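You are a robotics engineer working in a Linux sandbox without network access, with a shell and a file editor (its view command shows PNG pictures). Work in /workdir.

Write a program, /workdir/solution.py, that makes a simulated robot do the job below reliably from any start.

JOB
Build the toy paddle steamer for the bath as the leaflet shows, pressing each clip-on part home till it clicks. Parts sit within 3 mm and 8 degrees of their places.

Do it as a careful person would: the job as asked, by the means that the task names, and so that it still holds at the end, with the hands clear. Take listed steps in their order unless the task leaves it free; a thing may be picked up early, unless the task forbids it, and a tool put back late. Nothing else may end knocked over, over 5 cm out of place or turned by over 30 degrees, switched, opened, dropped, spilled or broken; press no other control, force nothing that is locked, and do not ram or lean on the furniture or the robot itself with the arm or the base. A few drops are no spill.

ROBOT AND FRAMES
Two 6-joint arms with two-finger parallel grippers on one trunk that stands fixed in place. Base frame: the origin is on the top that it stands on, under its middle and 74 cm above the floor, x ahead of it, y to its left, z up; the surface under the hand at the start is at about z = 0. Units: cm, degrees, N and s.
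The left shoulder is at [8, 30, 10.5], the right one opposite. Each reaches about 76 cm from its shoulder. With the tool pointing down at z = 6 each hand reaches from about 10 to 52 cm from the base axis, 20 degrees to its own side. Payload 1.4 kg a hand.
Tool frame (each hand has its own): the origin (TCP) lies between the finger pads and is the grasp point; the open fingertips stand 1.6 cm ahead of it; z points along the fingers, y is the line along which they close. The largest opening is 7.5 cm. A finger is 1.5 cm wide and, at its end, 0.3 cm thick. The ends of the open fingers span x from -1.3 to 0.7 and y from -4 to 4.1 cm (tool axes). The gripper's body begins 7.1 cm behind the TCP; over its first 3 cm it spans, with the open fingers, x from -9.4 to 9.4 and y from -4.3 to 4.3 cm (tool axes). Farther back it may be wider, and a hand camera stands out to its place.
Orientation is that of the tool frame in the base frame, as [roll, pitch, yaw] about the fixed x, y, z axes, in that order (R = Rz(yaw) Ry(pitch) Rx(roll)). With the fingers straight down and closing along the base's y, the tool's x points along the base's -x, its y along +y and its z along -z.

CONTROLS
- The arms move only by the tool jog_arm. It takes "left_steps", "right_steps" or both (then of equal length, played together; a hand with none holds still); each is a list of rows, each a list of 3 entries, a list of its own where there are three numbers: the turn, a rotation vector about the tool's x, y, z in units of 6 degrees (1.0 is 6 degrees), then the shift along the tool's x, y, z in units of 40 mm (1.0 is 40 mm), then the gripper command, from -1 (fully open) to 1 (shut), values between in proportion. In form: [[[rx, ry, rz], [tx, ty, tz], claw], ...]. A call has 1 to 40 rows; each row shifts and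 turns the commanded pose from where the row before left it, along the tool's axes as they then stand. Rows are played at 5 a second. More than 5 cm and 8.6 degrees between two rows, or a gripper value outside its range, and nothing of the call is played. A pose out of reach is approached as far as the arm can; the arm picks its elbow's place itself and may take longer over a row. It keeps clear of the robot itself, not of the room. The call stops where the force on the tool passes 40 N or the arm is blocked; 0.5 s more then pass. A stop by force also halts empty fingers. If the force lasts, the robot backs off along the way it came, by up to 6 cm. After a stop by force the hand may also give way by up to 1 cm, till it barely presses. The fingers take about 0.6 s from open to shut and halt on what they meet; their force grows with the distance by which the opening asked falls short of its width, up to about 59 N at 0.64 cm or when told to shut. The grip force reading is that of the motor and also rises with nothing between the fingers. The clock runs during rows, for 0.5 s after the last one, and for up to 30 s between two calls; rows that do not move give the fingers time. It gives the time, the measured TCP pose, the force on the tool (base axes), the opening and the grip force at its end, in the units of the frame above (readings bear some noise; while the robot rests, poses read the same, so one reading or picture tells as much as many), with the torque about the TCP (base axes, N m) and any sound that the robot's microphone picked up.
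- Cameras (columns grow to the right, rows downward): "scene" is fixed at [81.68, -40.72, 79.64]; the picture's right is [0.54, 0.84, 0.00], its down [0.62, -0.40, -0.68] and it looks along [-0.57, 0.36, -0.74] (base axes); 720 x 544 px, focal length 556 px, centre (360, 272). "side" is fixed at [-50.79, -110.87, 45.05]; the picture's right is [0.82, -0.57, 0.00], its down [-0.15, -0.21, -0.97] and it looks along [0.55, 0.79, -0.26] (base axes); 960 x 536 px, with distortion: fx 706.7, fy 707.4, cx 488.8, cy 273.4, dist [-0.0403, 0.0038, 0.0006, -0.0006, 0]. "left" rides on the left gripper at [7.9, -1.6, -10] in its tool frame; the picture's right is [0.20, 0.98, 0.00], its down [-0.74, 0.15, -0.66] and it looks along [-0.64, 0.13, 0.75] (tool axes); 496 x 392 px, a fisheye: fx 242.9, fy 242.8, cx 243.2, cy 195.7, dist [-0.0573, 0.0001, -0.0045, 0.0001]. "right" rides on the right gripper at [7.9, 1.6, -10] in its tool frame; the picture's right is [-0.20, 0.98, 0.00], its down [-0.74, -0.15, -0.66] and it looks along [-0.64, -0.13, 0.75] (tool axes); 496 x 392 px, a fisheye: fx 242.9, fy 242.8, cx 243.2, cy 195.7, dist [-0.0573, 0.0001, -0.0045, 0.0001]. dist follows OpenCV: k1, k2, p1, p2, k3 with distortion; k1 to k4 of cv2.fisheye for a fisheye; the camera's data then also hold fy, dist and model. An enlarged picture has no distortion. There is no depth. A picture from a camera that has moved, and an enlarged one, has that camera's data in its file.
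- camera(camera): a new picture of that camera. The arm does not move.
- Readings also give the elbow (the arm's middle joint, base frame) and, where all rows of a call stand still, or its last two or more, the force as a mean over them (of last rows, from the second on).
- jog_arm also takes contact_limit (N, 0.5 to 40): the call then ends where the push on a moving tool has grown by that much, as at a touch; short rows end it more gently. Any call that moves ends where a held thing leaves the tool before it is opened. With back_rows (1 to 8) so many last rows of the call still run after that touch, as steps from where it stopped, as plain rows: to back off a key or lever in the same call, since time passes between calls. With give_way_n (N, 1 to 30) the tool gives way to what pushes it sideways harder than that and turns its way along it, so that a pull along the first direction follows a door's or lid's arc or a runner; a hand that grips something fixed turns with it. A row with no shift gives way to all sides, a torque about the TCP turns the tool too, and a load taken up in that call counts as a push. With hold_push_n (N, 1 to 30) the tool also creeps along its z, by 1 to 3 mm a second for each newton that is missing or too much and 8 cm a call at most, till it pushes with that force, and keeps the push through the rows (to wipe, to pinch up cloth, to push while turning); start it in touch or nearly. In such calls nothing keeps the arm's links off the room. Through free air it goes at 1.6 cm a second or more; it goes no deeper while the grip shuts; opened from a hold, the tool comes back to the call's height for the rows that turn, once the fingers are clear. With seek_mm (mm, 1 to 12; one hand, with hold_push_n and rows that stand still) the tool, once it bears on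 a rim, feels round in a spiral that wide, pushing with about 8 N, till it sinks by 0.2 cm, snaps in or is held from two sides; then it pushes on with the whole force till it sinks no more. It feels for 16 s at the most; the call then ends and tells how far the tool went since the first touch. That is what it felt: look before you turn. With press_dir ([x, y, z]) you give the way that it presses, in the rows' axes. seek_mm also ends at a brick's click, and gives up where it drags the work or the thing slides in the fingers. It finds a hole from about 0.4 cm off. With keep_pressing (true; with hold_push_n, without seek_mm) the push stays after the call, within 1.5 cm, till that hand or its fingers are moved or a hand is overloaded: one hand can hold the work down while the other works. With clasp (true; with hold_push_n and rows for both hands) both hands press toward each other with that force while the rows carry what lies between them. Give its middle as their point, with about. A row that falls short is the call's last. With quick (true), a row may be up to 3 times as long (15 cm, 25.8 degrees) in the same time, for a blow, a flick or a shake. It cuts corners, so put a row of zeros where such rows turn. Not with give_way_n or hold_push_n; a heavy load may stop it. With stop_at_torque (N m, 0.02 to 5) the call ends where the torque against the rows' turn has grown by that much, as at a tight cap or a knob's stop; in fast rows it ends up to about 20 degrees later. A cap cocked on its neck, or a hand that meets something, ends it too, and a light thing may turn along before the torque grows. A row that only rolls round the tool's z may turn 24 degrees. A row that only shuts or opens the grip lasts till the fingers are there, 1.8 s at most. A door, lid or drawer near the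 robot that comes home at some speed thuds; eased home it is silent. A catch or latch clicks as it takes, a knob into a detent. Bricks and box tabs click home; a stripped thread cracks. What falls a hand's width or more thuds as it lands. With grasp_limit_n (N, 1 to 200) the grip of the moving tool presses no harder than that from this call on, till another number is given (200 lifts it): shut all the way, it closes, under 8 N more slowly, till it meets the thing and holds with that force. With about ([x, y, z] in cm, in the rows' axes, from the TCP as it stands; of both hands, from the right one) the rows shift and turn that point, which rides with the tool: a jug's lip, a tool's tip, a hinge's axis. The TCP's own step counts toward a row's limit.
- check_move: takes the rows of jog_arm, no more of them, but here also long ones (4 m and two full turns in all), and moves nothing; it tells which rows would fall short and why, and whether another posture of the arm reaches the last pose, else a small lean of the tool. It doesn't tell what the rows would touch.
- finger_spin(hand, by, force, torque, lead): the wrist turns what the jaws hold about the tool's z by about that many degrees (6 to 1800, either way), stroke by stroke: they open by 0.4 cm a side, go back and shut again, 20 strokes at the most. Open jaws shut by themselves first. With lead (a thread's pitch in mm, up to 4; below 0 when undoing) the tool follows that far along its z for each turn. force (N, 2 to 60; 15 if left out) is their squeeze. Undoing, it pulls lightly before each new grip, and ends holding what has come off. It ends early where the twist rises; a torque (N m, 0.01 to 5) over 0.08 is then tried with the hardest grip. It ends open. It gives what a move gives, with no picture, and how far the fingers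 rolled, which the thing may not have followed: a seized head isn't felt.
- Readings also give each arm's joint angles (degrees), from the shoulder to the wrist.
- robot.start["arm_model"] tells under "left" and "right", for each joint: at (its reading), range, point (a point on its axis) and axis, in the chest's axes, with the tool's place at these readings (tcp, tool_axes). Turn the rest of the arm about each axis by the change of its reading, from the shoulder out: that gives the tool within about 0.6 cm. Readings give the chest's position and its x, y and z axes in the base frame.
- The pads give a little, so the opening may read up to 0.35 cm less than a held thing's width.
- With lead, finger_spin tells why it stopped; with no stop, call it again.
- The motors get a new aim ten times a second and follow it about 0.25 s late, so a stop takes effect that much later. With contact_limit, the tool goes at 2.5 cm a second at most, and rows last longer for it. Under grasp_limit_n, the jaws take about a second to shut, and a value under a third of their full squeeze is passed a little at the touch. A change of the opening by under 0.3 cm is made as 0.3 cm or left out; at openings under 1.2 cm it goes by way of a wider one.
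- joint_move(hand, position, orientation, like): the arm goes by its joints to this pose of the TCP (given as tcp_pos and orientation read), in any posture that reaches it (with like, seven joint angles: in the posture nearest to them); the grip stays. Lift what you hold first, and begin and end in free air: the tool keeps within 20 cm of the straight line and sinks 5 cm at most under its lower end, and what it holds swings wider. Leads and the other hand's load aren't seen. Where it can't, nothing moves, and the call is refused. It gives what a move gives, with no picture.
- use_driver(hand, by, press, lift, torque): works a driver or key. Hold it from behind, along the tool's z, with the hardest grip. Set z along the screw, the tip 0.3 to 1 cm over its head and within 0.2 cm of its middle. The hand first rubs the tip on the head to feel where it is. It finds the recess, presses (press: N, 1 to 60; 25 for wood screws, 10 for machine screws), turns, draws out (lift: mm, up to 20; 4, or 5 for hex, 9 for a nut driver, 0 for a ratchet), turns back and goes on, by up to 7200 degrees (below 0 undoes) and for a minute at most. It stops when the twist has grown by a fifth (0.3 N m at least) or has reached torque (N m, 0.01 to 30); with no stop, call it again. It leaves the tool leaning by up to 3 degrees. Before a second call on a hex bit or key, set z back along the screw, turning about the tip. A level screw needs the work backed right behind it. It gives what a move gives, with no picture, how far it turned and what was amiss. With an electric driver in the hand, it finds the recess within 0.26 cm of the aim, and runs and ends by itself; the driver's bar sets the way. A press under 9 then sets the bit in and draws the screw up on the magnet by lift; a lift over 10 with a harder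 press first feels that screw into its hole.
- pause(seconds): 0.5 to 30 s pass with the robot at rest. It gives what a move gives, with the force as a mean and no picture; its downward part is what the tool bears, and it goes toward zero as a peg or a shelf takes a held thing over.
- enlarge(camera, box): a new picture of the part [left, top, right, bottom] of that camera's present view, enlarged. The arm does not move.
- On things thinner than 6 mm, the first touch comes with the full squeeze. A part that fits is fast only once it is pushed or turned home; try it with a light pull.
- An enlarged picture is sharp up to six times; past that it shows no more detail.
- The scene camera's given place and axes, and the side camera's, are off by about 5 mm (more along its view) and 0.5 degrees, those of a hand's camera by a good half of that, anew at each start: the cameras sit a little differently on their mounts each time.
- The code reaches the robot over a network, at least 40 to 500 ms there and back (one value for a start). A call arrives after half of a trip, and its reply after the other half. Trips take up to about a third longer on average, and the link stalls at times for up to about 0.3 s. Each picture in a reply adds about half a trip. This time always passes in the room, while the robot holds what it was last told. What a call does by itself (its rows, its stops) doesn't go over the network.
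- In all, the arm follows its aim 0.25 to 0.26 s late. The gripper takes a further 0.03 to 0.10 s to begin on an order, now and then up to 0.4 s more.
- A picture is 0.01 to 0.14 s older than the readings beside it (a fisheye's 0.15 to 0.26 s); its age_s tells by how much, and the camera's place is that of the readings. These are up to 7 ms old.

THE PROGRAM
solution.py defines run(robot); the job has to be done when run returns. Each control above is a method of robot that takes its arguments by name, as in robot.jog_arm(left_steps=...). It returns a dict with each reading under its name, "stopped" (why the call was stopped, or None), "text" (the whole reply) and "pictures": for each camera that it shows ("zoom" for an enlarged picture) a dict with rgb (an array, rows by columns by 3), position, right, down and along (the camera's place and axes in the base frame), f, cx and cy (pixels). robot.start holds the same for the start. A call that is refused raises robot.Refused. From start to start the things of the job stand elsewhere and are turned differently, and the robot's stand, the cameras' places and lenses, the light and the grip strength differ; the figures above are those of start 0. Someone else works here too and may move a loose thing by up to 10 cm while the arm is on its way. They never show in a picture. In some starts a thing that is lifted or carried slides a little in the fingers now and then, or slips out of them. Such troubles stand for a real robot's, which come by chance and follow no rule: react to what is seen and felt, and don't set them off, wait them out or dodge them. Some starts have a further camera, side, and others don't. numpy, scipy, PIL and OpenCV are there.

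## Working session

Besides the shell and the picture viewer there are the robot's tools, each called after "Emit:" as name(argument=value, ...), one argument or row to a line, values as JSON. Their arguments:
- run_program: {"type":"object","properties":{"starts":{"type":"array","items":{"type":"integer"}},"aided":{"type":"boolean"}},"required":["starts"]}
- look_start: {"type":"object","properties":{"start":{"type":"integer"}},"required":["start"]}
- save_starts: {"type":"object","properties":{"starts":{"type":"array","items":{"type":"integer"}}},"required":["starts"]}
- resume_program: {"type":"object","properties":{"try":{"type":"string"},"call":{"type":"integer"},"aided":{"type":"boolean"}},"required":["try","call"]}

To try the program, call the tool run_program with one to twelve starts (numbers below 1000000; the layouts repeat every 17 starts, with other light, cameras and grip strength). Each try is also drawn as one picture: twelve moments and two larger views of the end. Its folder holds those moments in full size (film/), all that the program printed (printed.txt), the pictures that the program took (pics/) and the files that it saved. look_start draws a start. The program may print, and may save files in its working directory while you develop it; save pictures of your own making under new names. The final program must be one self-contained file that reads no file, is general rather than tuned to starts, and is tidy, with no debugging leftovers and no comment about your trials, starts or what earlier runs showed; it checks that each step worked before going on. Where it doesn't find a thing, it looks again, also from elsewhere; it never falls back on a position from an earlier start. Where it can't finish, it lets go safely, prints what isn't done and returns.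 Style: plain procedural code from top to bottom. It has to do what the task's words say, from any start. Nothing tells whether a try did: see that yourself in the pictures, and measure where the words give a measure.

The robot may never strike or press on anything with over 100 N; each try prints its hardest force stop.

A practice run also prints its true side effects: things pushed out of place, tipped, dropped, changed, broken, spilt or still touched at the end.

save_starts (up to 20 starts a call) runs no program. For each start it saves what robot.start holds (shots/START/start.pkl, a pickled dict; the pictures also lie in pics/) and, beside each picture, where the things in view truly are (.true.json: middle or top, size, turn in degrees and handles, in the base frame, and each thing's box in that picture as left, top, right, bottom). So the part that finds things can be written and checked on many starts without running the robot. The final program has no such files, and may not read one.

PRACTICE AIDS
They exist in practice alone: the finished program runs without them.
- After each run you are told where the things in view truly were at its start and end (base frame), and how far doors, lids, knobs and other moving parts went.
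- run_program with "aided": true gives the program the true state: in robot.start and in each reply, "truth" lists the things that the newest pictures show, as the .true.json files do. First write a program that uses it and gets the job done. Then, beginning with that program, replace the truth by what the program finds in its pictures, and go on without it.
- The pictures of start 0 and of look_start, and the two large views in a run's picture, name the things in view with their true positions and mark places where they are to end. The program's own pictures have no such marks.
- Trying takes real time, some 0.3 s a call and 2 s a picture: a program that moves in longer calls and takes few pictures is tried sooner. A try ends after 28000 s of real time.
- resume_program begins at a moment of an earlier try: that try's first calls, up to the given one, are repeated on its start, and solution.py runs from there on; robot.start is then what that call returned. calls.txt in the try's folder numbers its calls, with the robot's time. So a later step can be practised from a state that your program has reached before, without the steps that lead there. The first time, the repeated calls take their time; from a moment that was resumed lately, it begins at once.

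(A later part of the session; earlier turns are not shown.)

```bash
cd /workdir && cat p/50_look.py p/55_survey.py
```

```text
# ---------------------------------------------------------------- looking, and learning where the hands truly are

PICTURE_AGE = 0.3


def jaws(arm):
    """The shapes and poses of the two fingers, the palm and what the hand holds."""
    T = tool(arm)
    held = [(SHAPES[arm["held"]["kind"]], T @ arm["held"]["grip"])] if arm["held"] else []
    return [(finger, T @ shift(0, side * arm["gap"] / 2, 0)) for side, finger in FINGERS.items()] + [(PALM, T)] + held


def bodies(world, without=None):
    """The shapes and poses of the parts whose places are known."""
    return [(SHAPES[part["kind"]], part["T"]) for part in world["parts"] if part["T"] is not None and part is not without]


def hiding(world, arm, landmarks):
    """All that may hide the landmarks."""
    return jaws(arm) + [body for body in bodies(world) if not any(body[1] is T for _, T in landmarks)]


def camera(arm):
    return tool(arm) @ mount(arm)


def hand_view(arm, point, radius):
    """An enlarged picture of the hand's camera that shows radius cm round the point."""
    lens, X = arm["lens"], apply(inv(camera(arm)), point)
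    size, off = np.array(lens["rgb"].shape[1::-1]), np.arctan2(norm(X[:2]), X[2])
    half = np.clip(lens["f"] * np.arctan(radius / norm(X)), 41, size.min() / 2 - 10)
    middle = [lens["cx"], lens["cy"]] + lens["f"] * off * (1 + lens["dist"][0] * off ** 2) * unit(X[:2])
    middle = np.clip(middle, half + 1, size - half - 1)
    time.sleep(PICTURE_AGE * arm.pop("moved", False))
    reply = arm["robot"].enlarge(camera=arm["hand"], box=[int(v) for v in np.r_[middle - half, middle + half]])
    DEV["rgb"] = reply["pictures"]["zoom"]["rgb"]  #DEV
    return make_view(reply["pictures"]["zoom"], camera(arm))


def find_mount(arm):
    """Fits the open fingers to the picture. Gives the fit's support, and how far the camera is off its given place."""
    view, T = hand_view(arm, apply(tool(arm), [-1, 0, -1]), 8), tool(arm)
    pieces, palm = [(finger, inv(T) @ M) for finger, M in jaws(arm)[:2]], jaws(arm)[2:]
    starts = [shift(*deeper * unit(T[:3, 3] - view["T"][:3, 3])) @ T for deeper in np.linspace(-1.6, 1.6, 9)]
    starts += [shift(*slide(view, [(finger, S @ M) for finger, M in pieces], palm, 0.9)) @ S for S in starts]
    best = max((fit([view], pieces, S, spread(0.001, 0.4), 0.15, palm, np.zeros(3), T, rounds=4) for S in starts),
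               key=lambda result: result["support"])
    note("mount", arm["hand"], best["support"], (inv(T) @ best["T"])[:3, 3])  #DEV
    show("mount", view, [(f, best["T"] @ M) for f, M in pieces])  #DEV
    return best["support"], -(inv(T) @ best["T"])[:3, 3]


def camera_shift(arm, errors, reference, local):
    """How the camera that these errors give lies off a reference pose, and how that changes with each error."""
    def off(e):
        return difference(frames_of(arm, errors=e)[6] @ mount(arm, e), reference, local)

    here = off(errors)
    return here, np.array([off(errors + 1e-5 * step) - here for step in np.eye(24)]).T / 1e-5


def locate(world, arm, view, landmarks, point, start=HERE):
    """Corrects the arm's errors and the view's pose by fitting landmarks near the point. Tells whether they fitted."""
    before, local = arm["errors"], apply(inv(view["T"]), point)
    floor = np.linalg.inv(spread(0.04, 0.015))
    H = camera_shift(arm, before, view["T"], local)[1]
    expected = H @ arm["doubt"] @ H.T + floor
    prior, reach = np.linalg.inv(expected), min(2 * np.sqrt(np.trace(expected[3:, 3:])), 1.2)
    others, result = hiding(world, arm, landmarks), dict(support=-1)
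    keep("locate", view, others, marks=[([k for k in SHAPES if SHAPES[k] is s][0], T) for s, T in landmarks], point=point, prior=prior, reach=reach) if DEV.get("keep_locate") else 0  #DEV
    for wide in (reach, 0.5 * reach, 2 * reach):
        if result["support"] < 0.68:
            T = fit([view], landmarks, start, prior, wide, others, point, HERE, 400, 2 + (wide > 0.4))["T"]
            result = max(result, fit([view], landmarks, T, prior, 0.1, others, point, HERE, 700, 1),
                         key=lambda r: r["support"])
    d = difference(result["T"], HERE, point)
    note("locate", arm["hand"], "reach %.2f support %.2f n %d" % (reach, result["support"], result["points"]),  #DEV
         np.degrees(d[:3]), d[3:], "chi %.1f" % (d @ prior @ d))  #DEV
    show("locate", view, [(s, result["T"] @ T) for s, T in landmarks], others)  #DEV
    if result["support"] < 0.48 or result["points"] < 60 or d @ prior @ d > 80:
        return False
    view["T"] = inv(result["T"]) @ view["T"]
    for _ in range(3):
        off, H = camera_shift(arm, arm["errors"], view["T"], local)
        expected = H @ arm["doubt"] @ H.T + floor
        gain = arm["doubt"] @ H.T @ np.linalg.inv(expected)
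        arm["errors"] = before + gain @ (H @ (arm["errors"] - before) - off)
    learnt = expected - np.linalg.inv(np.linalg.inv(expected) + result["data"])
    arm["doubt"] = arm["doubt"] - gain @ learnt @ gain.T
    return True


def at_height(view, uv, z):
    """The points at this height that the pixels show."""
    ray = rays(view, uv) @ view["T"][:3, :3].T
    return view["T"][:3, 3] + ray * (z - view["T"][2, 3]) / np.minimum(ray[..., 2:], -1e-3)


def gaze(arm, point, distance, lean, sway=0, roll=0, aside=0):
    """The posture at which the camera looks at the point from this far, or by some degrees past the fingers."""
    outward = np.degrees(np.arctan2(*(point - arm["shoulder"][:3, 3])[1::-1]))
    R = rz(outward) @ ry(90 - lean) @ rz(sway) @ rx(roll) @ TOOL[:3, :3]
    return posture(arm, pose(R, point - R @ apply(mount(arm), rx(aside) @ [0, 0, distance])))


def all_pixels(view):
    return np.moveaxis(np.indices(view["size"][::-1])[::-1], 0, -1)


def shown(view, kind, T, others):
    """The share of a part that is in the picture and not hidden by the others."""
    X = apply(inv(view["T"]) @ T, skin(kind)[:100])
    return (in_picture(view, pixels(view, X)) & (cast(view, others, pixels(view, X))[0] > X[:, 2])).mean()


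def spot_hull(arm):
    """Looks for the hull from where the hand is. Gives the view and the hull's pose in it, if it is found."""
    view = hand_view(arm, apply(camera(arm), [0, 0, 30]), 40)
    X = at_height(view, all_pixels(view), 3)
    blue = likeness(view["image"], "blue") * (np.abs(X[..., :2] - (40, 0)) < (22, 45)).all(-1)
    point = X[np.unravel_index(cv2.GaussianBlur(blue, (0, 0), 20).argmax(), blue.shape)]
    view = hand_view(arm, point, 22)
    result = search(view, "hull", point, 9, lambda R: R[:, 2, 2] > 0.94, jaws(arm), depth=4)
    note("hull", result["score"], result["support"])  #DEV
    show("hull", view, [(SHAPES["hull"], result["T"])], jaws(arm))  #DEV
    return view, result["T"] if result["support"] > 0.62 and shown(view, "hull", result["T"], jaws(arm)) > 0.75 else None


def boat_marks(world, without=None):
    """The boat as far as it is built, but for the paddle shaft, which may have turned."""
    return [(SHAPES[part["kind"]], part["T"]) for part in world["parts"]
            if part["seated"] and part is not without and part["kind"] != "shaft"]


def landmarks_of(world):
    """The board and the boat."""
    return boat_marks(world) + [(SHAPES["board"], world["boat"])]


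def calibrate(world, arm):
    """Finds the hull, and learns the arm's errors by looking at it in several postures. Tells whether that worked."""
    first, mounts = not world["parts"], [(0.4, np.zeros(3))]
    postures = [own_side(arm, [-base, -20, 5, pitch, 0, roll]) for base, pitch, roll in
                ((35, 65, 0), (50, 65, 0), (22, 70, 0), (35, 75, 35), (45, 55, -30), (60, 75, 0), (10, 75, 0))]
    for q in postures:
        if max(support for support, _ in mounts) < 0.6:
            jog(arm, [q], WIDEST)
            mounts.append(find_mount(arm))
    arm["errors"][MOUNT][3:] += max(mounts, key=lambda found: found[0])[1]
    for q in postures:
        jog(arm, [q], WIDEST)
        view, T = spot_hull(arm)
        if T is not None:
            if first:
                world["boat"] = pose(turn_between(T[:3, 2], UP) @ T[:3, :3], np.r_[T[:2, 3], BOARD_TOP])
                world["parts"] = [dict(kind="hull", T=world["boat"].copy(), seated=True)]
                world["ground"] = fixed_heights(world)
            if locate(world, arm, view, landmarks_of(world), world["boat"][:3, 3], T @ inv(world["boat"])):
                break
    else:
        return False
    middle, good = apply(world["boat"], [0, 0, 2]), 0
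    for distance, lean, sway, roll in ((29, 18, 0, 0), (28, 18, 20, 60), (28, 20, -20, -60), (26, 30, 0, 0),
                                       (26, 20, -20, 25), (26, 20, 20, -25)):
        q = gaze(arm, middle, distance, lean, sway, roll)
        if leeway(q) > 0 and good < 4:
            travel(world, arm, q)
            good += locate(world, arm, hand_view(arm, middle, 18), landmarks_of(world), middle)
            arm["located"] = good >= 2
    note("errors", np.degrees(arm["errors"][:9]), arm["errors"][9:12], np.degrees(arm["errors"][18:21]), arm["errors"][21:])  #DEV
    return arm["located"]


# ---------------------------------------------------------------- finding the loose parts

# The colour by which each part is noticed, and the least area of it in cm2; large parts come first.
MARKS = dict(deck=("tan", 40), shaft=("red", 6), cabin=("white", 12), guard=("yellow", 3), motor=("green", 3),
             funnel=("red", 2), roof=("red", 3), wheelhouse=("teal", 2.5), ring=("orange", 1.2), knob=("yellow", 1),
             flag=("purple", 0.8), barrel=("brown", 0.8), lantern=("black", 1), basket=("black", 1.5),
             mast=("white", 1.5), ballast=("steel", 2))
CHART_SCALE = 5
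CHART = np.moveaxis(np.mgrid[-54:54:1 / CHART_SCALE, -41:19:1 / CHART_SCALE, 0.6:1][..., 0], 0, -1)
FAINT, GOOD, SURE = 0.33, 0.5, 0.6


def likely(kind, thorough=False):
    """A test of which turns a resting part may have."""
    def test(R):
        up = R[:, 2]
        if kind == "shaft":
            return np.abs(up[:, 1]) < 0.4
        if thorough or kind in ROUND:
            return np.ones(len(R), bool)
        lying = dict(guard=[1], knob=[1], flag=[1], wheelhouse=[0, 1], ballast=[0]).get(kind, [])
        return (up[:, 2] > 0.85) | (np.abs(up[:, lying]) > 0.85).any(1)
    return test


@cache
def sides(kind):
    """The planes of a part's convex hull, and their distances from its middle."""
    planes = ConvexHull(SHAPES[kind]["V"]).equations
    return planes[:, :3], -planes[:, 3] - planes[:, :3] @ SHAPES[kind]["middle"]


def middle_of(kind, T):
    return apply(T, SHAPES[kind]["middle"])


def floors(world, point, reach):
    """Height maps of what a part may rest on: without the board's pegs and rails, and with them and the boat."""
    built = world["ground"].copy()
    for part in world["parts"]:
        if part["seated"] and norm((middle_of(part["kind"], part["T"]) - point)[:2]) < SHAPES[part["kind"]]["radius"] + reach:
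            pile(CORNER, built, apply(part["T"], skin(part["kind"])))
    return (cv2.morphologyEx(world["ground"], cv2.MORPH_OPEN, np.ones((9, 9), np.uint8)),
            cv2.erode(built, np.ones((3, 3), np.uint8)))


def sinking(ground, points, sight):
    """How far the points have to go along the line of sight to rest on the ground."""
    depth = 0.0
    for _ in range(4):
        moved = points + depth * sight
        gap = (moved[:, 2] - ground[cells(CORNER, CELLS, moved)]).min()
        depth += np.clip(gap / -min(sight[2], -0.3), -1.5, 1.5)
    return depth if abs(gap) < 0.1 else np.inf


def rested(world, view, kind, free, others):
    """The fit of a part that rests on what is under it, flat or leaning, if the picture allows it; else nothing."""
    middle, (normals, distances) = middle_of(kind, free["T"]), sides(kind)
    sight = unit(middle - view["T"][:3, 3])
    normals = normals @ free["T"][:3, :3].T
    flat = turn_between(normals[np.argmin(distances + 99 * (normals[:, 2] > -0.98))], -UP)
    grounds = floors(world, middle, SHAPES[kind]["radius"] + 2)
    for R, tilt in [(flat, 0.1)] * int(angle(flat) < 12) + [(np.eye(3), 3)]:
        T = nudge(free["T"], np.r_[rotvec(R), 0, 0, 0], middle)
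        points = apply(T, np.vstack([SHAPES[kind]["V"], skin(kind)[:1500]]))
        depth = min((sinking(ground, points, sight) for ground in grounds), key=abs)
        if abs(depth) < 5:
            result = fit([view], [(SHAPES[kind], HERE)], shift(*depth * sight) @ T,
                         spread((tilt, tilt, 8), (0.3, 0.3, 0.004)), 0.2, others)
            note("   rested", kind, tilt, "%.2f free %.2f" % (result["support"], free["support"]), "depth %.2f%%" % (100 * (middle_of(kind, result["T"]) - middle) @ sight / norm(middle - view["T"][:3, 3])))  #DEV
            if result["support"] > free["support"] - 0.1:
                return result
    return None


def lifted(world, view, kind, T):
    """The pose T, brought nearer along the line of sight where it would sink the part into the table or the board."""
    middle = middle_of(kind, T)
    sight = unit(middle - view["T"][:3, 3])
    ground = cv2.erode(np.minimum(floors(world, middle, 0)[0], BOARD_TOP), np.ones((5, 5), np.uint8))
    return shift(*sight * min(sinking(ground - 0.12, apply(T, SHAPES[kind]["V"]), sight), 0)) @ T


def outline(view, shape, T):
    """The convex outline of a body in the picture."""
    X = apply(inv(view["T"]) @ T, shape["V"])
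    return cv2.convexHull(np.clip(pixels(view, X), -3000, 3000).astype(np.int32)) if X[:, 2].max() > 1 else None


def chart(world, arm, view):
    """The view laid flat on the table, and which of its pixels differ from the top and belong to nothing known."""
    free, places = np.ones(view["size"][::-1], np.uint8), apply(world["boat"], CHART)
    for shape, T in bodies(world) + jaws(arm):
        corners = outline(view, shape, T)
        if corners is not None:
            cv2.fillConvexPoly(free, corners, 0)
    board = edge_points(view, [(SHAPES["board"], world["boat"])], (), 3000)["uv"].astype(int)
    rim = np.zeros_like(free)
    rim[board[:, 1], board[:, 0]] = 1
    free = cv2.erode(free, np.ones((5, 5), np.uint8)) * (1 - cv2.dilate(rim, np.ones((3, 3), np.uint8)))
    uv = project(view, places)
    inside = in_picture(view, uv) & (norm(places - view["T"][:3, 3]) < 2.3 * view["T"][2, 3])
    low = cv2.dilate(world["ground"], np.ones((7, 7), np.uint8))[cells(CORNER, CELLS, places)] < 1.9
    flat = sample(view["image"], uv)
    top = cv2.medianBlur(np.clip(flat * (0.5, 1, 1) + (0, 128, 128), 0, 255).astype(np.uint8), 61)
    top = (top.astype(np.float32) - np.float32([0, 128, 128])) * np.float32([2, 1, 1])
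    apart = rise(norm(flat - top) / (top[..., 0] + 30), 0.16, 0.04)
    return flat, apart, (sample(free, uv) > 0) & inside & low


def overlap(world, kind, T):
    """The greatest share of a part at this pose that would lie within another one that is solid."""
    shares = [0]
    for part in world["parts"]:
        if part["T"] is not None and part["kind"] not in ("hull", "deck"):
            normals, distances = sides(part["kind"])
            points = apply(inv(part["T"]) @ T, skin(kind)[:200]) - SHAPES[part["kind"]]["middle"]
            shares.append((points @ normals.T < distances - 0.1).all(1).mean())
    return max(shares)


def identify(world, arm, kinds, point, reach, thorough=False):
    """Takes a closer look at a point. Gives the score, kind and pose of the part that fits best there."""
    view = hand_view(arm, point, max(SHAPES[kind]["radius"] for kind in kinds) * 1.15 + reach + 0.5)
    others, found = jaws(arm) + bodies(world), [(0, kinds[0], None)]
    for kind in kinds:
        result = search(view, kind, point, reach + 0.35 * SHAPES[kind]["radius"], likely(kind, thorough), others, 1.5)
        if result["points"] > 50 and result["score"] > 0.3:
            resting = rested(world, view, kind, result, others)
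            score = result["score"] * (resting["support"] / result["support"] if resting else 0.8)
            T = lifted(world, view, kind, (resting or result)["T"])
            score *= min(shown(view, kind, T, others) / 0.7, 1) * (1 - min(overlap(world, kind, T), 0.5))
            found.append((score, kind, T))
    score, kind, T = max(found, key=lambda f: f[0])  #DEV
    note("identify", point, [(k, "%.2f" % s) for s, k, _ in found[1:]])  #DEV
    if score > FAINT: show("%s_%.2f" % (kind, score), view, [(SHAPES[kind], T)], others)  #DEV
    return max(found, key=lambda f: f[0])


def loose_parts(world):
    return [part for part in world["parts"] if part["T"] is not None and not part["seated"]]


def missing(world, kind=None):
    return [part for part in world["parts"]
            if part["T"] is None and "grip" not in part and kind in (None, part["kind"])]


def blurred(image, cm):
    small = cv2.resize(image.astype(np.float32), None, fx=0.5, fy=0.5, interpolation=cv2.INTER_AREA)
    return cv2.resize(cv2.GaussianBlur(small, (0, 0), cm * CHART_SCALE / 2), image.shape[::-1])


def scan(world, arm, thorough=False):
    """Looks for the missing parts in all that the hand's camera sees from where it is. Doubtful finds become leads."""
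    view, places = hand_view(arm, apply(camera(arm), [0, -4, 30]), 60), apply(world["boat"], CHART)
    locate(world, arm, view, landmarks_of(world), at_height(view, view["size"] * (0.5, 0.3), 1))
    tried = {colour: np.zeros(CHART.shape[:2], bool) for colour, _ in MARKS.values()}
    flat, apart, free = chart(world, arm, view)
    for kind, (colour, least) in MARKS.items():
        radius = SHAPES[kind]["radius"]
        for _ in range(3):
            wanted = {part["kind"] for part in missing(world) if thorough or part["kind"] != "mast"}
            if kind not in wanted:
                break
            like = likeness(flat, colour)
            share = blurred(like * (free & ~tried[colour]) * (1 if kind == "deck" else apart), 0.55 * radius)
            if colour in HUES and kind != "deck":
                share -= np.maximum(blurred(like * free, 1.5 * radius) - 0.15, 0)
            point = places[np.unravel_index(share.argmax(), share.shape)]
            if share.max() * 2 * np.pi * (0.55 * radius) ** 2 < 0.6 * least:
                break
            kinds = sorted(k for k in wanted if MARKS[k][0] == colour and SHAPES[k]["radius"] <= radius + 0.7)
            points = [point] + [at_height(view, project(view, point), BOARD_TOP + radius)] * (kind == "mast")
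            note("candidate", kind, "share %.2f" % share.max())  #DEV
            score, found, T = max((identify(world, arm, kinds, p, 0.8 + 0.15 * radius, thorough) for p in points),
                                  key=lambda f: f[0])
            if score > SURE:
                missing(world, found)[0]["T"] = T
                flat, apart, free = chart(world, arm, view)
            else:
                tried[colour] |= norm(places - point) < min(radius, 2.0)
                if score > FAINT:
                    world["leads"].append((score, found, middle_of(found, T)))


# Postures of the left arm for looking over the table; the right arm's are their mirror images.
LOOKOUTS = np.array([(-45, 8, -8, 80, 0, 0), (-5, 8, -8, 80, 0, 0), (25, -5, 5, 82, 0, 0), (-15, -25, 25, 84, 0, 0),
                     (-65, -25, 25, 84, 0, 0)])
MORE_LOOKOUTS = np.array([(-30, 15, -10, 70, 0, 70), (0, 15, -10, 70, 0, 70), (10, 15, -10, 70, 0, -70),
                          (-25, 15, -10, 70, 0, -70), (-55, 0, 5, 75, 0, -70), (-75, -10, 15, 84, 0, 0),
                          (40, -25, 25, 84, 0, 0)])
PARK = np.array([85, -10, 5, 82, 0, 0])


def make_way(world, arm):
    """Parks the other arm."""
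    for other in world["arms"].values():
        if other is not arm and np.abs(other["aim"] - own_side(other, PARK)).max() > 5:
            travel(world, other, own_side(other, PARK))


def survey(world, arm, lookouts, thorough=False):
    """Looks for the missing parts from one lookout after another."""
    for q in lookouts:
        if missing(world):
            make_way(world, arm)
            travel(world, arm, own_side(arm, q), 0)
            scan(world, arm, thorough)


def view_from_above(world, point, size, choice=0, facing=None):
    """Takes a hand to where its camera has a clear view of a thing of this size at the point. Gives that arm.

    Each higher choice is a view from another side. With facing, the camera is to lie in that direction.
    """
    field, options = room(world), []
    turns = [(lean, sway, roll) for lean in range(5, 56, 10) for sway in (-25, 0, 25) for roll in range(-100, 101, 50)]
    for arm in world["arms"].values():
        q = np.array([gaze(arm, point, far + size, *turn, 20) for turn in turns for far in (20, 25, 30)])
        q = q[(leeway(q) > 3) & (tool(arm, q)[:, 2, 3] > 10)]
        for each in q[clearance_at(arm, field, q, 0) > 1.5] if len(q) else ():
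            to_eye = (tool(arm, each) @ mount(arm))[:3, 3] - point
            line = point + np.linspace(size + 0.5, 14, 15)[:, None] * unit(to_eye)
            slant = 3 * abs(unit(to_eye)[2] - 0.8) if facing is None else 8 * norm(unit(to_eye) - facing)
            options.append([0.1 * norm(to_eye) + slant + 2 * max(1.5 - clearance(field, line, 0), 0), unit(to_eye), arm, each])
        lookout = LOOKOUTS[2 * (point[1] * SIDE[arm["hand"]] > 30)]
        options.append([20 + norm(point - arm["shoulder"][:3, 3]), UP, arm, own_side(arm, lookout)])
    for _ in range(choice):
        taken = min(options, key=lambda option: option[0])[1]
        for option in options:
            option[0] += 3 * np.exp(-(norm(option[1] - taken) / 0.5) ** 2)
    _, _, arm, q = min(options, key=lambda option: option[0])
    make_way(world, arm)
    travel(world, arm, q, 0)
    locate(world, arm, hand_view(arm, point, 40), landmarks_of(world), point)
    return arm


def follow_leads(world):
    """Takes a close look at each doubtful find, the likeliest first."""
    leads, world["leads"], seen = sorted(world["leads"], key=lambda lead: -lead[0]), [], []
    for score, kind, point in leads:
        known = [middle_of(part["kind"], part["T"]) for part in world["parts"] if part["T"] is not None]
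        near = [p for k, p in seen if k == kind]
        if missing(world, kind) and len(near) < 4 and norm(np.array(known + near) - point).min() > 1.5:
            note("lead", kind, score, point)  #DEV
            seen.append((kind, point))
            kinds = sorted({part["kind"] for part in missing(world) if MARKS[part["kind"]][0] == MARKS[kind][0]
                            and abs(SHAPES[part["kind"]]["radius"] - SHAPES[kind]["radius"]) < 1.5})
            for choice in range(2):
                arm = view_from_above(world, point, SHAPES[kind]["radius"], choice)
                score, found, T = identify(world, arm, kinds, point, 1.2, True)
                if score > GOOD + 0.05 * (choice == 0):
                    missing(world, found)[0]["T"] = T
                if not FAINT < score <= GOOD + 0.05:
                    break


def sightings(world, arm, kind, point):
    """Places round the point, on the boat as well, that show the colour or the shape of a lost part."""
    view, colour, radius = hand_view(arm, point, 16), MARKS[kind][0], SHAPES[kind]["radius"]
    like, found = likeness(view["image"], colour), []
    for shape, T in jaws(arm) + [body for body in bodies(world) if COLOURS.index(colour) in body[0]["C"]]:
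        corners = outline(view, shape, T)
        if corners is not None:
            cv2.fillConvexPoly(like, corners, 0)
    like[world["ground"][cells(CORNER, CELLS, at_height(view, all_pixels(view), 1))] > 3] = 0
    size = min(radius, 2.5) * view["f"] / norm(point - view["T"][:3, 3])
    heat = cv2.GaussianBlur(like, (0, 0), 0.45 * size) - cv2.GaussianBlur(like, (0, 0), 1.4 * size)
    if colour in ("white", "steel"):
        found = [project(view, middle_of(kind, T)) for T in guesses(view, kind, point, 11, likely(kind, True), 3)]
    while heat.max() > 0.04 and len(found) < 3 + 2 * (colour not in HUES):
        found.append(np.unravel_index(heat.argmax(), heat.shape)[::-1])
        cv2.circle(heat, [int(v) for v in found[-1]], int(1.5 * size), 0, -1)
    ground, places = floors(world, point, 20)[1], []
    for uv in found:
        line = at_height(view, uv, np.arange(14, -0.1, -0.25)[:, None])
        over = line[:, 2] - ground[cells(CORNER, CELLS, line)]
        places += [line[np.argmax(over < height)] for height in (1.1, radius)[:1 + (kind == "mast")]]
    return places


def set_up(robot, world):
    """Learns where the hands, the boat and the parts are. Tells whether the hands and the boat are known."""
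    world.update(robot=robot, parts=[], boat=None, leads=[], snap=0, pop=0)
    world["arms"] = {hand: make_arm(world, robot, hand) for hand in SIDE}
    left, right = world["arms"].values()
    jog(right, [np.array([0, 0, 5, 70, 0, 0]), own_side(right, PARK)])
    jog(left, [np.array([0, 0, 5, 70, 0, 0])])
    if not calibrate(world, left):
        return False
    world["parts"] += [dict(kind=step["kind"], T=None, seated=False, fast=False, failed=0, moves=0, searches=0, last=None)
                       for step in LEAFLET]
    survey(world, left, LOOKOUTS)
    make_way(world, right)
    if not calibrate(world, right):
        return False
    world["ground"] = fixed_heights(world)
    world["leads"].append((SURE, "mast", apply(world["boat"], MAST_PEG + SHAPES["mast"]["middle"])))
    survey(world, right, LOOKOUTS)
    follow_leads(world)
    for arm in (right, left):
        survey(world, arm, MORE_LOOKOUTS, True)
        follow_leads(world)
    return True
```

```bash
cd /workdir && cat p/25_parts.py p/60_grasp.py p/63_close.py
```

```text
SHAPES = {name: mesh(solids) for name, solids in dict(
    hull=hull_shape(), deck=deck_shape(), motor=motor_shape(), ballast=ballast_shape(), shaft=shaft_shape(),
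    mast=mast_shape(), lantern=lantern_shape(), barrel=barrel_shape(), knob=knob_shape(), cabin=cabin_shape(),
    guard=guard_shape(), wheelhouse=wheelhouse_shape(), funnel=funnel_shape(), ring=ring_shape(), roof=roof_shape(),
    basket=basket_shape(), flag=flag_shape(), board=board_shape()).items()}
FINGERS = {1: mesh(finger_shape()), -1: mesh(mirrored(*finger_shape())[3:])}
PALM = mesh([box(-9.6, 2.0, -4.4, 4.4, -9, -5.9, "hand")])
ROUND = ("mast", "lantern", "barrel", "funnel", "ring", "roof", "basket")
HERE = np.eye(4)
UP = np.array([0, 0, 1.0])
BOARD_TOP = 0.9

# The leaflet's steps in their order: the part, what takes it, its seat in the boat's frame,
# and how far above the seat it comes free.
LEAFLET = [dict(zip(("kind", "onto", "seat", "entry"), step)) for step in (
    ("motor", "hull", (-6.9, 0, 0.5), 0.62), ("ballast", "hull", (3.5, 0, 0.5), 0.62),
    ("shaft", "hull", (-0.5, 0, 3.05), 1.1),
    ("deck", "hull", (0, 0, 3.96), 1.84),
    ("mast", "hull", (9.5, 0, 4.36), 1.19), ("lantern", "hull", (-10.9, 0, 4.36), 1.19),
    ("barrel", "deck", (6.98, 0, 4.36), 0.5), ("knob", "motor", (-6.9, 0, 4.6), 1.2),
    ("cabin", "deck", (0.4, 0, 4.36), 1.16),
    ("guard", "deck", (-0.5, 5.5, 4.36), 0.69), ("guard", "deck", (-0.5, -5.5, 4.36), 0.69),
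    ("wheelhouse", "cabin", (3.5, 0, 7.34), 0.7),
    ("funnel", "cabin", (0.1, 0, 7.34), 1.02), ("funnel", "cabin", (-2.9, 0, 7.34), 1.02),
    ("ring", "guard", (-0.5, 5.5, 6.44), 0.9), ("ring", "guard", (-0.5, -5.5, 6.44), 0.9),
    ("roof", "wheelhouse", (3.5, 0, 9.72), 0.61),
    ("basket", "mast", (9.5, 0, 9.86), 3.69), ("flag", "mast", (9.5, 0, 12.35), 1.2))]


# ---------------------------------------------------------------- choosing how to take and turn a part

# Where a part may be pinched: the point, the turn about z of the closing line from y, and the width there.
BITES = dict(
    motor=[((0, 0, z), turn, width) for z in (1.6, 2.3) for turn, width in ((0, 2.8), (90, 3.2))],
    ballast=[((0, 0, 1.19), 0, 2.58)],
    shaft=[((0, 0, 0), 90, 1.7)],
    deck=[((0.4, 0, 1.0), 0, 3.93)],
    mast=[((0, 0, 4.5), 0, 1.19), ((0, 0, 7.0), 0, 0.69)],
    lantern=[((0, 0, 2.6), 0, 1.7), ((0, 0, 1.4), 0, 1.37)],
    barrel=[((0, 0, 1.29), 0, 1.7), ((0, 0, 1.75), 0, 1.7)],
    knob=[((0, 0, 2.15), 0, 0.55), ((0, 0, 2.09), 90, 2.8), ((0, 0, 0.75), 90, 1.2), ((0, 0, 0.75), 0, 1.2)],
    cabin=[((x, 0, 1.9), 0, 4.9) for x in (-1.5, 0, 1.5)],
    guard=[((0, 0, 1.1), 0, 2.3), ((0, 0, 2.7), 90, 0.88), ((0, 0, 2.7), 0, 0.88)],
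    wheelhouse=[((0, 0, 1.3), 0, 3.38), ((0, 0, 1.3), 90, 2.58)],
    funnel=[((0, 0, 2.3), 0, 2.05), ((0, 0, 3.4), 0, 2.09)],
    ring=[((0, 0, 0.39), 0, 2.59)],
    roof=[((0, 0, 0.42), 0, 3.58)],
    basket=[((0, 0, 0.9), 0, 2.28)],
    flag=[((0, 0, 1.1), turn, 1.39) for turn in (0, 30, -30, 45, -45, 60, -60)])

# Where a lying part may also be pinched between its top and its foot: the point and the width there.
END_BITES = dict(guard=((3.9, 0, 0.39), 0.78), funnel=((0, 0, 2.3), 4.6), lantern=((0, 0, 1.95), 3.9),
                 barrel=((0, 0, 1.3), 2.6), knob=((0, 0, 1.4), 2.8), flag=((0, 0, 1.0), 2.0), basket=((0, 0, 0.75), 1.5))

# Points of the finger's pad in the tool's x and z, and how far each lies from the pad's edge.
PADS = ((0, 0.65, 0.62), (0, 1.0, 0.33), (0.28, 1.0, 0.33), (-0.55, 1.0, 0.33), (0.42, 1.14, 0.19), (-0.05, 1.14, 0.19),
        (-0.62, 1.14, 0.19))
ROOM_TO_TAKE, ROOM_TO_LEAVE = 1.0, 0.6
HOVER, RUN_UP = 0.35, 1.2


@cache
def grasps(kind):
    """The tool's poses in the part's frame, the width that each holds, and a price for being less sure.

    The price also tells how narrowly the closing fingers pass the wider bits of the part.
    """
    bites, found = [(point, rz(turn), width, 0) for point, turn, width in BITES[kind]], []
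    if kind in END_BITES:
        bites.append((END_BITES[kind][0], rx(90), END_BITES[kind][1], 1))
    for point, across, width, endwise in bites:
        beside = np.abs((skin(kind) - point) @ across[:, 1]) - width / 2
        wider = skin(kind)[(beside > 0.15) & (beside < 0.6)][:1500]
        for half in (rz(0),) if kind in ROUND and not endwise else (rz(0), rz(180)):
            for a in range(0, 15 if endwise and kind in ROUND else 360, 5):
                R = across @ half @ ry(a) if endwise else half @ across @ ry(a)
                for x, z, inset in PADS:
                    G = pose(R, point - R @ (x, 0, z))
                    u, _, w = (apply(inv(G), wider) - FINGER[0, 0] * UP).T
                    past = np.max([w, u - FINGER[0, 2] + 0.05 * w, 0.78 * (FINGER[0, 1] - u) + 0.62 * w], 0).min(initial=9)
                    if past > 0.05:
                        found.append((G, width, 0.22 / inset + 0.15 / width + 0.08 / past + 0.6 * endwise))
    return tuple(np.array(column) for column in zip(*found))


@cache
def twins(kind):
    """The moves of a part in its own frame that make no difference to it."""
    turns = SYMMETRIES[kind]
    if kind in ROUND:
        turns = [R @ rz(a) for R in turns for a in range(0, 360, 15)]
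    middle = SHAPES[kind]["middle"] * (0, 0, 1)
    return np.array([pose(R, middle - R @ middle) for R in turns])


def levelled(kind, T):
    """T, with a part that spins freely spun so that a line to close along is level."""
    if kind == "shaft":
        return T @ pose(ry(np.degrees(np.arctan2(T[2, 0], T[2, 2]))))
    if kind in ROUND:
        return T @ pose(rz(np.degrees(np.arctan2(T[2, 1], T[2, 0]))))
    return T


def crowding(world, tools):
    """How much nearer to the robot's shoulders or trunk the hand is at each pose than it safely may be."""
    shoulders = np.array([frames_of(arm)[0, :3, 3] for arm in world["arms"].values()])
    posts, palm = np.vstack([shoulders, shoulders.mean(0) - (6, 0, 0)]) - 3.5 * UP, tools[:, :3] @ (-3, 0, -8, 1)
    return np.maximum((16.5, 16.5, 13.5) - norm(palm[:, None] - posts), 0).max(1)


def hand_prices(arm, field, tools, openings, lift):
    """The price of having the hand at each pose and of lifting it from there; infinite where it can't be done."""
    q, prices = posture(arm, tools), np.full(len(tools), np.inf)
    k = np.flatnonzero(leeway(q) > 1)
    free = np.minimum(leeway(q[k]), leeway(posture(arm, shift(0, 0, lift) @ tools[k])))
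    fits = (free > 1) & (hand_clearance(field, tools[k], openings[k], HAND[:16]) > 0.04)
    k, free = k[fits], free[fits]
    gap = np.minimum(hand_clearance(field, tools[k], openings[k]), arm_clearance(field, frames_of(arm, q[k])))
    k, free, gap = k[gap > 0.04], free[gap > 0.04], gap[gap > 0.04]
    far = np.maximum(norm(tools[k, :2, 3] - arm["shoulder"][:2, 3]) - 40, 0)
    prices[k] = (0.06 / gap + 2.5 / (free + 2) + 0.004 * far ** 2 + 0.4 * (1 + tools[k, 2, 2])
                 + 0.15 * crowding(arm["world"], tools[k]) ** 2)
    return prices


def seating_prices(arm, tools, point):
    """What is added where a part is to be seated at the point: for a low view, and for a push that bends the wrist."""
    sight = unit(point - (tools @ mount(arm))[:, :3, 3])
    lever = jacobian(arm, np.tile(point, (len(tools), 1)), posture(arm, tools))[:, 2, 3:]
    return 2.5 * (1 + sight[:, 2]) ** 2 + (lever ** 2).sum(1) / 200


def grip_prices(world, field, kind, poses, step=None):
    """For poses of a part that differ only in place and heading: the price of each grasp with each hand.

    With a step, the poses are on its seat. Gives the prices and the twins that they hold for, by pose, hand and grasp.
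    """
    G, width, price = grasps(kind)
    lift, spare = (step["entry"] + HOVER + RUN_UP, ROOM_TO_LEAVE) if step else (2.0, ROOM_TO_TAKE)
    T = (poses[0] @ twins(kind))[:, None] @ G
    twin, g = np.nonzero((T[..., 2, 2] < -0.2) & (np.abs(T[..., 2, 1]) < 0.6))
    T = T[twin, g]
    floor = apply(poses[0], SHAPES[kind]["V"])[:, 2].min()
    own = hand_clearance(own_field(kind, poses[0], -99 if step or len(poses) == 1 else floor), T, width[g] + ROOM_TO_TAKE)
    twin, g, T, own = (a[own > 0.03] for a in (twin, g, T, own))
    base = price[g] * (1.5 if step else 1) + (T[:, 2, 1] / 0.45) ** 2 + 0.02 / own
    prices, best = np.full((len(poses), 2, len(G)), np.inf, np.float32), np.zeros((len(poses), 2, len(G)), np.int8)
    for s, P in enumerate(poses):
        tools = P @ inv(poses[0]) @ T
        for h, arm in enumerate(world["arms"].values()):
            total = base + hand_prices(arm, field, tools, width[g] + spare, lift)
            order = np.flatnonzero(total < np.inf)
            if step:
                total[order] += seating_prices(arm, tools[order], P[:3, 3])
            order = order[np.argsort(-total[order])]
            prices[s, h, g[order]], best[s, h, g[order]] = total[order], twin[order]
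    return prices, best


# The directions in a part's frame that point up when it lies on its side.
LYING = dict(knob=[(0, 1, -0.225)], flag=[(0.225, 1, 0), (0.225, -1, 0)], lantern=[(1, 0, 0.065)],
             wheelhouse=[(0, 1, 0), (1, 0, 0)], cabin=[(0, 1, 0), (0, -1, 0)], guard=[(0, 1, 0)], motor=[(0, 1, 0)],
             shaft=[], deck=[], ring=[])


def rest_at(kind, R):
    """The pose, turned like this, in which a part touches a flat top at z = 0 over the origin."""
    return pose(R, -np.r_[(R @ (SHAPES[kind]["middle"] * UP))[:2], (SHAPES[kind]["V"] @ R[2]).min()])


def rests(kind):
    """The ways in which a part can stand or lie on a flat top: upright first."""
    return [levelled(kind, rest_at(kind, turn_between(unit(up), UP))) for up in [UP] + LYING.get(kind, [(1, 0, 0)])]


def free_spots(world, field, kind, shunned, number=9):
    """Flat, empty places on the board or the table where a part can be set down, spread well apart and from a point."""
    ring = RINGS[min(np.searchsorted(RINGS * CELL, SHAPES[kind]["radius"] + 1.2), len(RINGS) - 1)]
    high = field["layers"][..., list(RINGS).index(ring)]
    low = cv2.erode(world["ground"], np.ones((2 * ring + 1, 2 * ring + 1), np.uint8))
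    tall = cv2.distanceTransform((field["layers"][..., 0] < 1.8).astype(np.uint8), cv2.DIST_L2, 3) * CELL
    i, j = (5 * a for a in np.nonzero(((high - low < 0.02) & (high < 1))[::5, ::5]))
    spots = np.c_[CORNER + CELL * (np.c_[i, j] + 0.5), high[i, j]]
    reach = np.array([norm(spots[:, :2] - arm["shoulder"][:2, 3]) for arm in world["arms"].values()]).min(0)
    worth = np.minimum(tall[i, j], 7) - 0.25 * np.abs(reach - 34) + 2 * spots[:, 2]
    worth[(spots[:, 0] < 12) | (spots[:, 0] > 52) | (np.abs(apply(inv(world["boat"]), spots)[:, 0]) > 37)] = -99
    worth[tall[i, j] < SHAPES[kind]["radius"] + 1] = -99
    if shunned is not None:
        worth[norm(spots - shunned) < 12] = -99
    chosen = []
    while len(chosen) < number and len(worth) and worth.max() > -50:
        chosen.append(spots[worth.argmax()])
        worth[norm(spots - chosen[-1]) < 8] = -99
    return chosen


def stopovers(world, field, part, step, aside):
    """Yields groups of poses in which a part may be let go on its way, each with the step if they are on its pin."""
    kind = part["kind"]
    full = 360 // min(len(SYMMETRIES[kind]), 2)
    if kind in ("knob", "flag") and not aside:
        yield [seat_of(world, step) @ pose(rz(a)) for a in range(15, full, 15)], step
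    spots = free_spots(world, field, kind, middle_of(kind, part["T"]) if aside else None)
    for k, rest in enumerate(rests(kind) if spots else ()):
        headings = range(0, 360, 20) if k else (0, 7) if kind in ROUND else range(0, full, 20)
        yield [pose(rz(a), spot) @ rest for spot in spots for a in headings], None


def plan_move(world, part, step, aside=False):
    """The first move of the cheapest way to get a part to its seat, with stopovers where they help; or nothing.

    With aside, the part is only to be put out of the way, ready for its step. As a last resort, a part that leans is
    set down as it is, to fall flat.
    """
    kind, field = part["kind"], room(world, part)
    ends, steps, start = [seat_of(world, step)], [step], levelled(kind, part["T"])
    (take,), (taken,) = grip_prices(world, field, kind, [start])
    prices, placed = grip_prices(world, room(world, part, step) if aside else field, kind, ends, step)
    take, first = take + part["failed"], prices + (np.inf if aside else 0)
    if np.isinf(take.min()) or np.isinf(prices.min()):
        return None
    for poses, on_pin in stopovers(world, field, part, step, aside):
        if (take + first).min() < (5 if len(ends) == 1 else 11):
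            break
        ends, steps = ends + poses, steps + [on_pin] * len(poses)
        prices, placed = (np.concatenate(both) for both in
                          zip((prices, placed), grip_prices(world, field, kind, poses, on_pin)))
        first = np.concatenate([prices[:1], prices[1:] + np.inf])
        for _ in range(3):
            first[1:] = prices[1:] + 0.5 + (prices[1:] + first.min(0)).min((1, 2), keepdims=True)
        first[0] += np.inf if aside else 0
    poses = [pose(rz(a), spot) @ rest_at(kind, start[:3, :3]) for a in range(0, 360, 30)
             for spot in (free_spots(world, field, kind, None, 3) if np.isinf((take + first).min()) else ())]
    if poses and part["moves"] < 5:
        ends, steps = poses, [None] * len(poses)
        prices, placed = grip_prices(world, field, kind, poses)
        first = prices + 20
    total = take + first
    s, h, g = np.unravel_index(total.argmin(), total.shape)
    if np.isinf(total[s, h, g]):
        return None
    note("plan", kind, "take %.2f (best %.2f) put %.2f total %.2f (seat best %.2f)" % (take[h, g], take.min(), prices[s, h, g], total[s, h, g], prices[0].min()), "h", h, "g", g, grasps(kind)[1][g], "end", s + 999 * (steps[0] is None), len(ends), ends[s][:3, 3], ends[s][2, 2])  #DEV
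    return dict(part=part, arm=list(world["arms"].values())[h], grasp=grasps(kind)[0][g], width=grasps(kind)[1][g],
                start=start @ twins(kind)[taken[h, g]], end=ends[s] @ twins(kind)[placed[s, h, g]], step=steps[s],
                last=s == 0 and steps[s] is step, price=total[s, h, g], arms=list(world["arms"].values()))


def seat_of(world, step):
    """The pose in which the step's part is home."""
    return world["boat"] @ shift(*step["seat"])


def take_price(world, part, field):
    return grip_prices(world, field, part["kind"], [levelled(part["kind"], part["T"])])[0].min()


# ---------------------------------------------------------------- seeing parts from close by

def black_end_found(view, result, prior, others):
    """A funnel's outline is nearly the same either way round: this is the fit whose colours match."""
    shape = SHAPES["funnel"]
    T = result["T"] @ pose(rx(180), 2 * shape["middle"])
    if colour_match(view, shape, T, others)[0] < colour_match(view, shape, result["T"], others)[0] + 0.1:
        return result
    note("FUNNEL FLIPPED")  #DEV
    return fit([view], [(shape, HERE)], T, prior, 0.15, others, count=500)


def refit(view, kind, T, prior, reach, others, turn=180):
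    """Fits a part that is expected at T; if need be, also further afield and turned by up to turn. Gives the fit, or nothing."""
    shape, point = SHAPES[kind], middle_of(kind, T)
    start = shift(*slide(view, [(shape, T)], others, reach)) @ T
    results = [fit([view], [(shape, HERE)], S, prior, r, others, mean=T) for S, r in ((T, 0.5 * reach), (start, 0.2))]
    result = max(results, key=lambda r: r["support"])
    if result["support"] < 0.6:
        looks = (T @ twins(kind))[:, :3, :3].reshape(-1, 9)
        found = search(view, kind, point, 1 + 1.5 * reach,
                       lambda R: (R.reshape(-1, 9) @ looks.T).max(1) > 0.99 + 2 * np.cos(np.radians(turn)), others, 0.7)
        if found["score"] > GOOD and alike(kind, found["T"], T, 9, turn + 1):
            lead = 0.05 if alike(kind, found["T"], T, 9, 35) or result["support"] < 0.45 else 0.12
            result = found if found["support"] > result["support"] + lead else result
    if result["points"] > 30:
        result = fit([view], [(shape, HERE)], result["T"], prior * 0.5, 0.06, others, count=500, rounds=2)
        result["T"] = nearest_twin(kind, result["T"], T)
    if kind == "funnel":
        result = black_end_found(view, result, prior, others)
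    note("refit", kind, "support %.2f n %d" % (result["support"], result["points"]),  #DEV
         np.degrees(difference(result["T"], T, shape["middle"])[:3]), difference(result["T"], T, shape["middle"])[3:])  #DEV
    show("refit_" + kind, view, [(shape, result["T"])], others)  #DEV
    return result if result["support"] > 0.45 and result["points"] > 30 else None


def lose(part, T):
    """Forgets the pose of a part that isn't where it was thought to be, at T."""
    note("LOST", part["kind"])  #DEV
    part.update(T=None, seated=False, fast=False, last=middle_of(part["kind"], T), failed=0)


def look_at(world, arm, part, reach):
    """Renews the pose of a loose part from where the hand is, or forgets it. Tells whether it was seen."""
    kind, others = part["kind"], jaws(arm) + bodies(world, part)
    view = hand_view(arm, middle_of(kind, part["T"]), SHAPES[kind]["radius"] + 2 * reach + 0.5)
    keep("at_" + kind, view, others, kind=kind, expected=part["T"], tool=tool(arm), reach=reach, boat=world["boat"])  #DEV
    free = refit(view, kind, part["T"], spread(5, (reach, reach, 0.3)), reach, others)
    if free:
        resting = rested(world, view, kind, free, others) or free
        deeper = middle_of(kind, free["T"]) - middle_of(kind, resting["T"])
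        trust = 1 if resting["support"] > free["support"] + 0.02 else 0.7 * np.exp(-(norm(deeper) / 0.7) ** 4)
        part["T"] = lifted(world, view, kind, shift(*deeper * (1 - trust)) @ resting["T"])
    elif shown(view, kind, part["T"], others) > 0.4:
        lose(part, part["T"])
    return bool(free)


def look_round(world, arm, point, without):
    """Takes the hand's bearings, and renews the poses of the loose parts next to the point that are in plain view."""
    view = hand_view(arm, point, 40)
    locate(world, arm, view, landmarks_of(world), point)
    for part in loose_parts(world):
        kind = part["kind"]
        if (part is not without and norm(apply(part["T"], skin(kind)[:200]) - point).min() < SHAPES[without["kind"]]["radius"] + 3
                and shown(view, kind, part["T"], jaws(arm) + bodies(world, part)) > 0.75):
            look_at(world, arm, part, 0.8)


def look_in_hand(world, arm):
    """Renews the pose of the held part in the hand. Tells whether it was seen there.

    Unless the part has slid, its distance from the camera is a blend of what is seen and of how it was taken.
    """
    part, T = arm["held"], tool(arm)
    kind, axes = part["kind"], np.kron(np.eye(2), T[:3, :3])
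    expected = T @ part["grip"]
    view, others = hand_view(arm, middle_of(kind, expected), SHAPES[kind]["radius"] + 1.5), jaws(arm)[:3] + bodies(world)
    keep("hand_" + kind, view, others, kind=kind, expected=expected, tool=T, gap=arm["gap"], bite=part["bite"], hand=arm["hand"])  #DEV
    prior = axes @ spread((0.2, 3, 0.2), (0.1, 0.04, 0.1)) @ axes.T
    result = arm["gap"] > 0.2 and refit(view, kind, expected, prior, 0.4, others, 35 if kind == "ballast" else 100)
    if result:
        off, sight = apply(T, part["taken"]) - middle_of(kind, result["T"]), unit(middle_of(kind, expected) - view["T"][:3, 3])
        trust = np.exp(-(norm(np.cross(off, sight)) / 0.25) ** 4 - (off @ sight / 0.5) ** 4)
        back = sight * (off @ sight) * trust * (0.65 if kind in ("ballast", "motor") else 0.4)
        part["grip"] = inv(T) @ shift(*back) @ result["T"]
    return bool(result)


def settled(world, arm, view, part):
    """The pose that a seated part has within its play."""
    kind = part["kind"]
    prior = spread((1.5, 1.5, 0.1) if kind == "mast" else (0.3, 0.3, 1), (0.07, 0.07, 0.03))
    result = fit([view], [(SHAPES[kind], HERE)], part["T"], prior, 0.15, jaws(arm) + bodies(world, part), np.zeros(3),
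                 count=600, rounds=2)
    note("   settled", kind, "%.2f n %d" % (result["support"], result["points"]), np.degrees(difference(result["T"], part["T"], np.zeros(3))[:3]), difference(result["T"], part["T"], np.zeros(3))[3:])  #DEV
    return result["T"] if result["support"] > 0.45 else part["T"]


def look_at_boat(world, arm, base, point, radius, loaded=False):
    """Gives the move by which a seated part, the base, is seen off its nominal pose.

    The hand takes its bearings from the picture, unless it is loaded and bends; then the bend is part of the move.
    """
    view, move = hand_view(arm, point, radius), HERE
    marks = landmarks_of(world) if radius > 12 else boat_marks(world)
    if loaded or not locate(world, arm, view, marks, point):
        for reach in (0.5, 0.1):
            result = fit([view], marks, move, spread(1, 0.4), reach, hiding(world, arm, marks), point, HERE, 600, 2)
            move = result["T"] if result["support"] > 0.3 else move
        note("   boat support %.2f" % result["support"], np.degrees(difference(move, HERE, point)[:3]), difference(move, HERE, point)[3:])  #DEV
        show("loaded", view, [(s, move @ T) for s, T in marks], hiding(world, arm, marks))  #DEV
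        view["T"] = inv(move) @ view["T"]
    return move @ settled(world, arm, view, base) @ inv(base["T"])


def right_side_up(world, part):
    """The ballast is nearly a cube: a look square onto its upper face tells which way its short side lies."""
    shape, top = SHAPES["ballast"], part["T"][:3, np.abs(part["T"][2, :3]).argmax()]
    arm = view_from_above(world, middle_of("ballast", part["T"]), 2, facing=top * np.sign(top[2]))
    if look_at(world, arm, part, 0.8):
        view, others = hand_view(arm, middle_of("ballast", part["T"]), 3), jaws(arm) + bodies(world, part)
        turned = [part["T"] @ pose(R, shape["middle"] - R @ shape["middle"]) for R in (rx(0), rx(90), ry(90))]
        results = [fit([view], [(shape, HERE)], T, spread((0.7, 0.7, 5), 0.5), 0.3, others, count=500, rounds=4) for T in turned]
        note("   ballast sides", [(round(float(r["support"]), 2), round(float(r["T"][2, 2]), 2)) for r in results], unit(view["T"][:3, 3] - part["T"][:3, 3]))  #DEV
        part["T"] = turned[np.argmax([result["support"] for result in results])]
        look_at(world, arm, part, 0.3)
```

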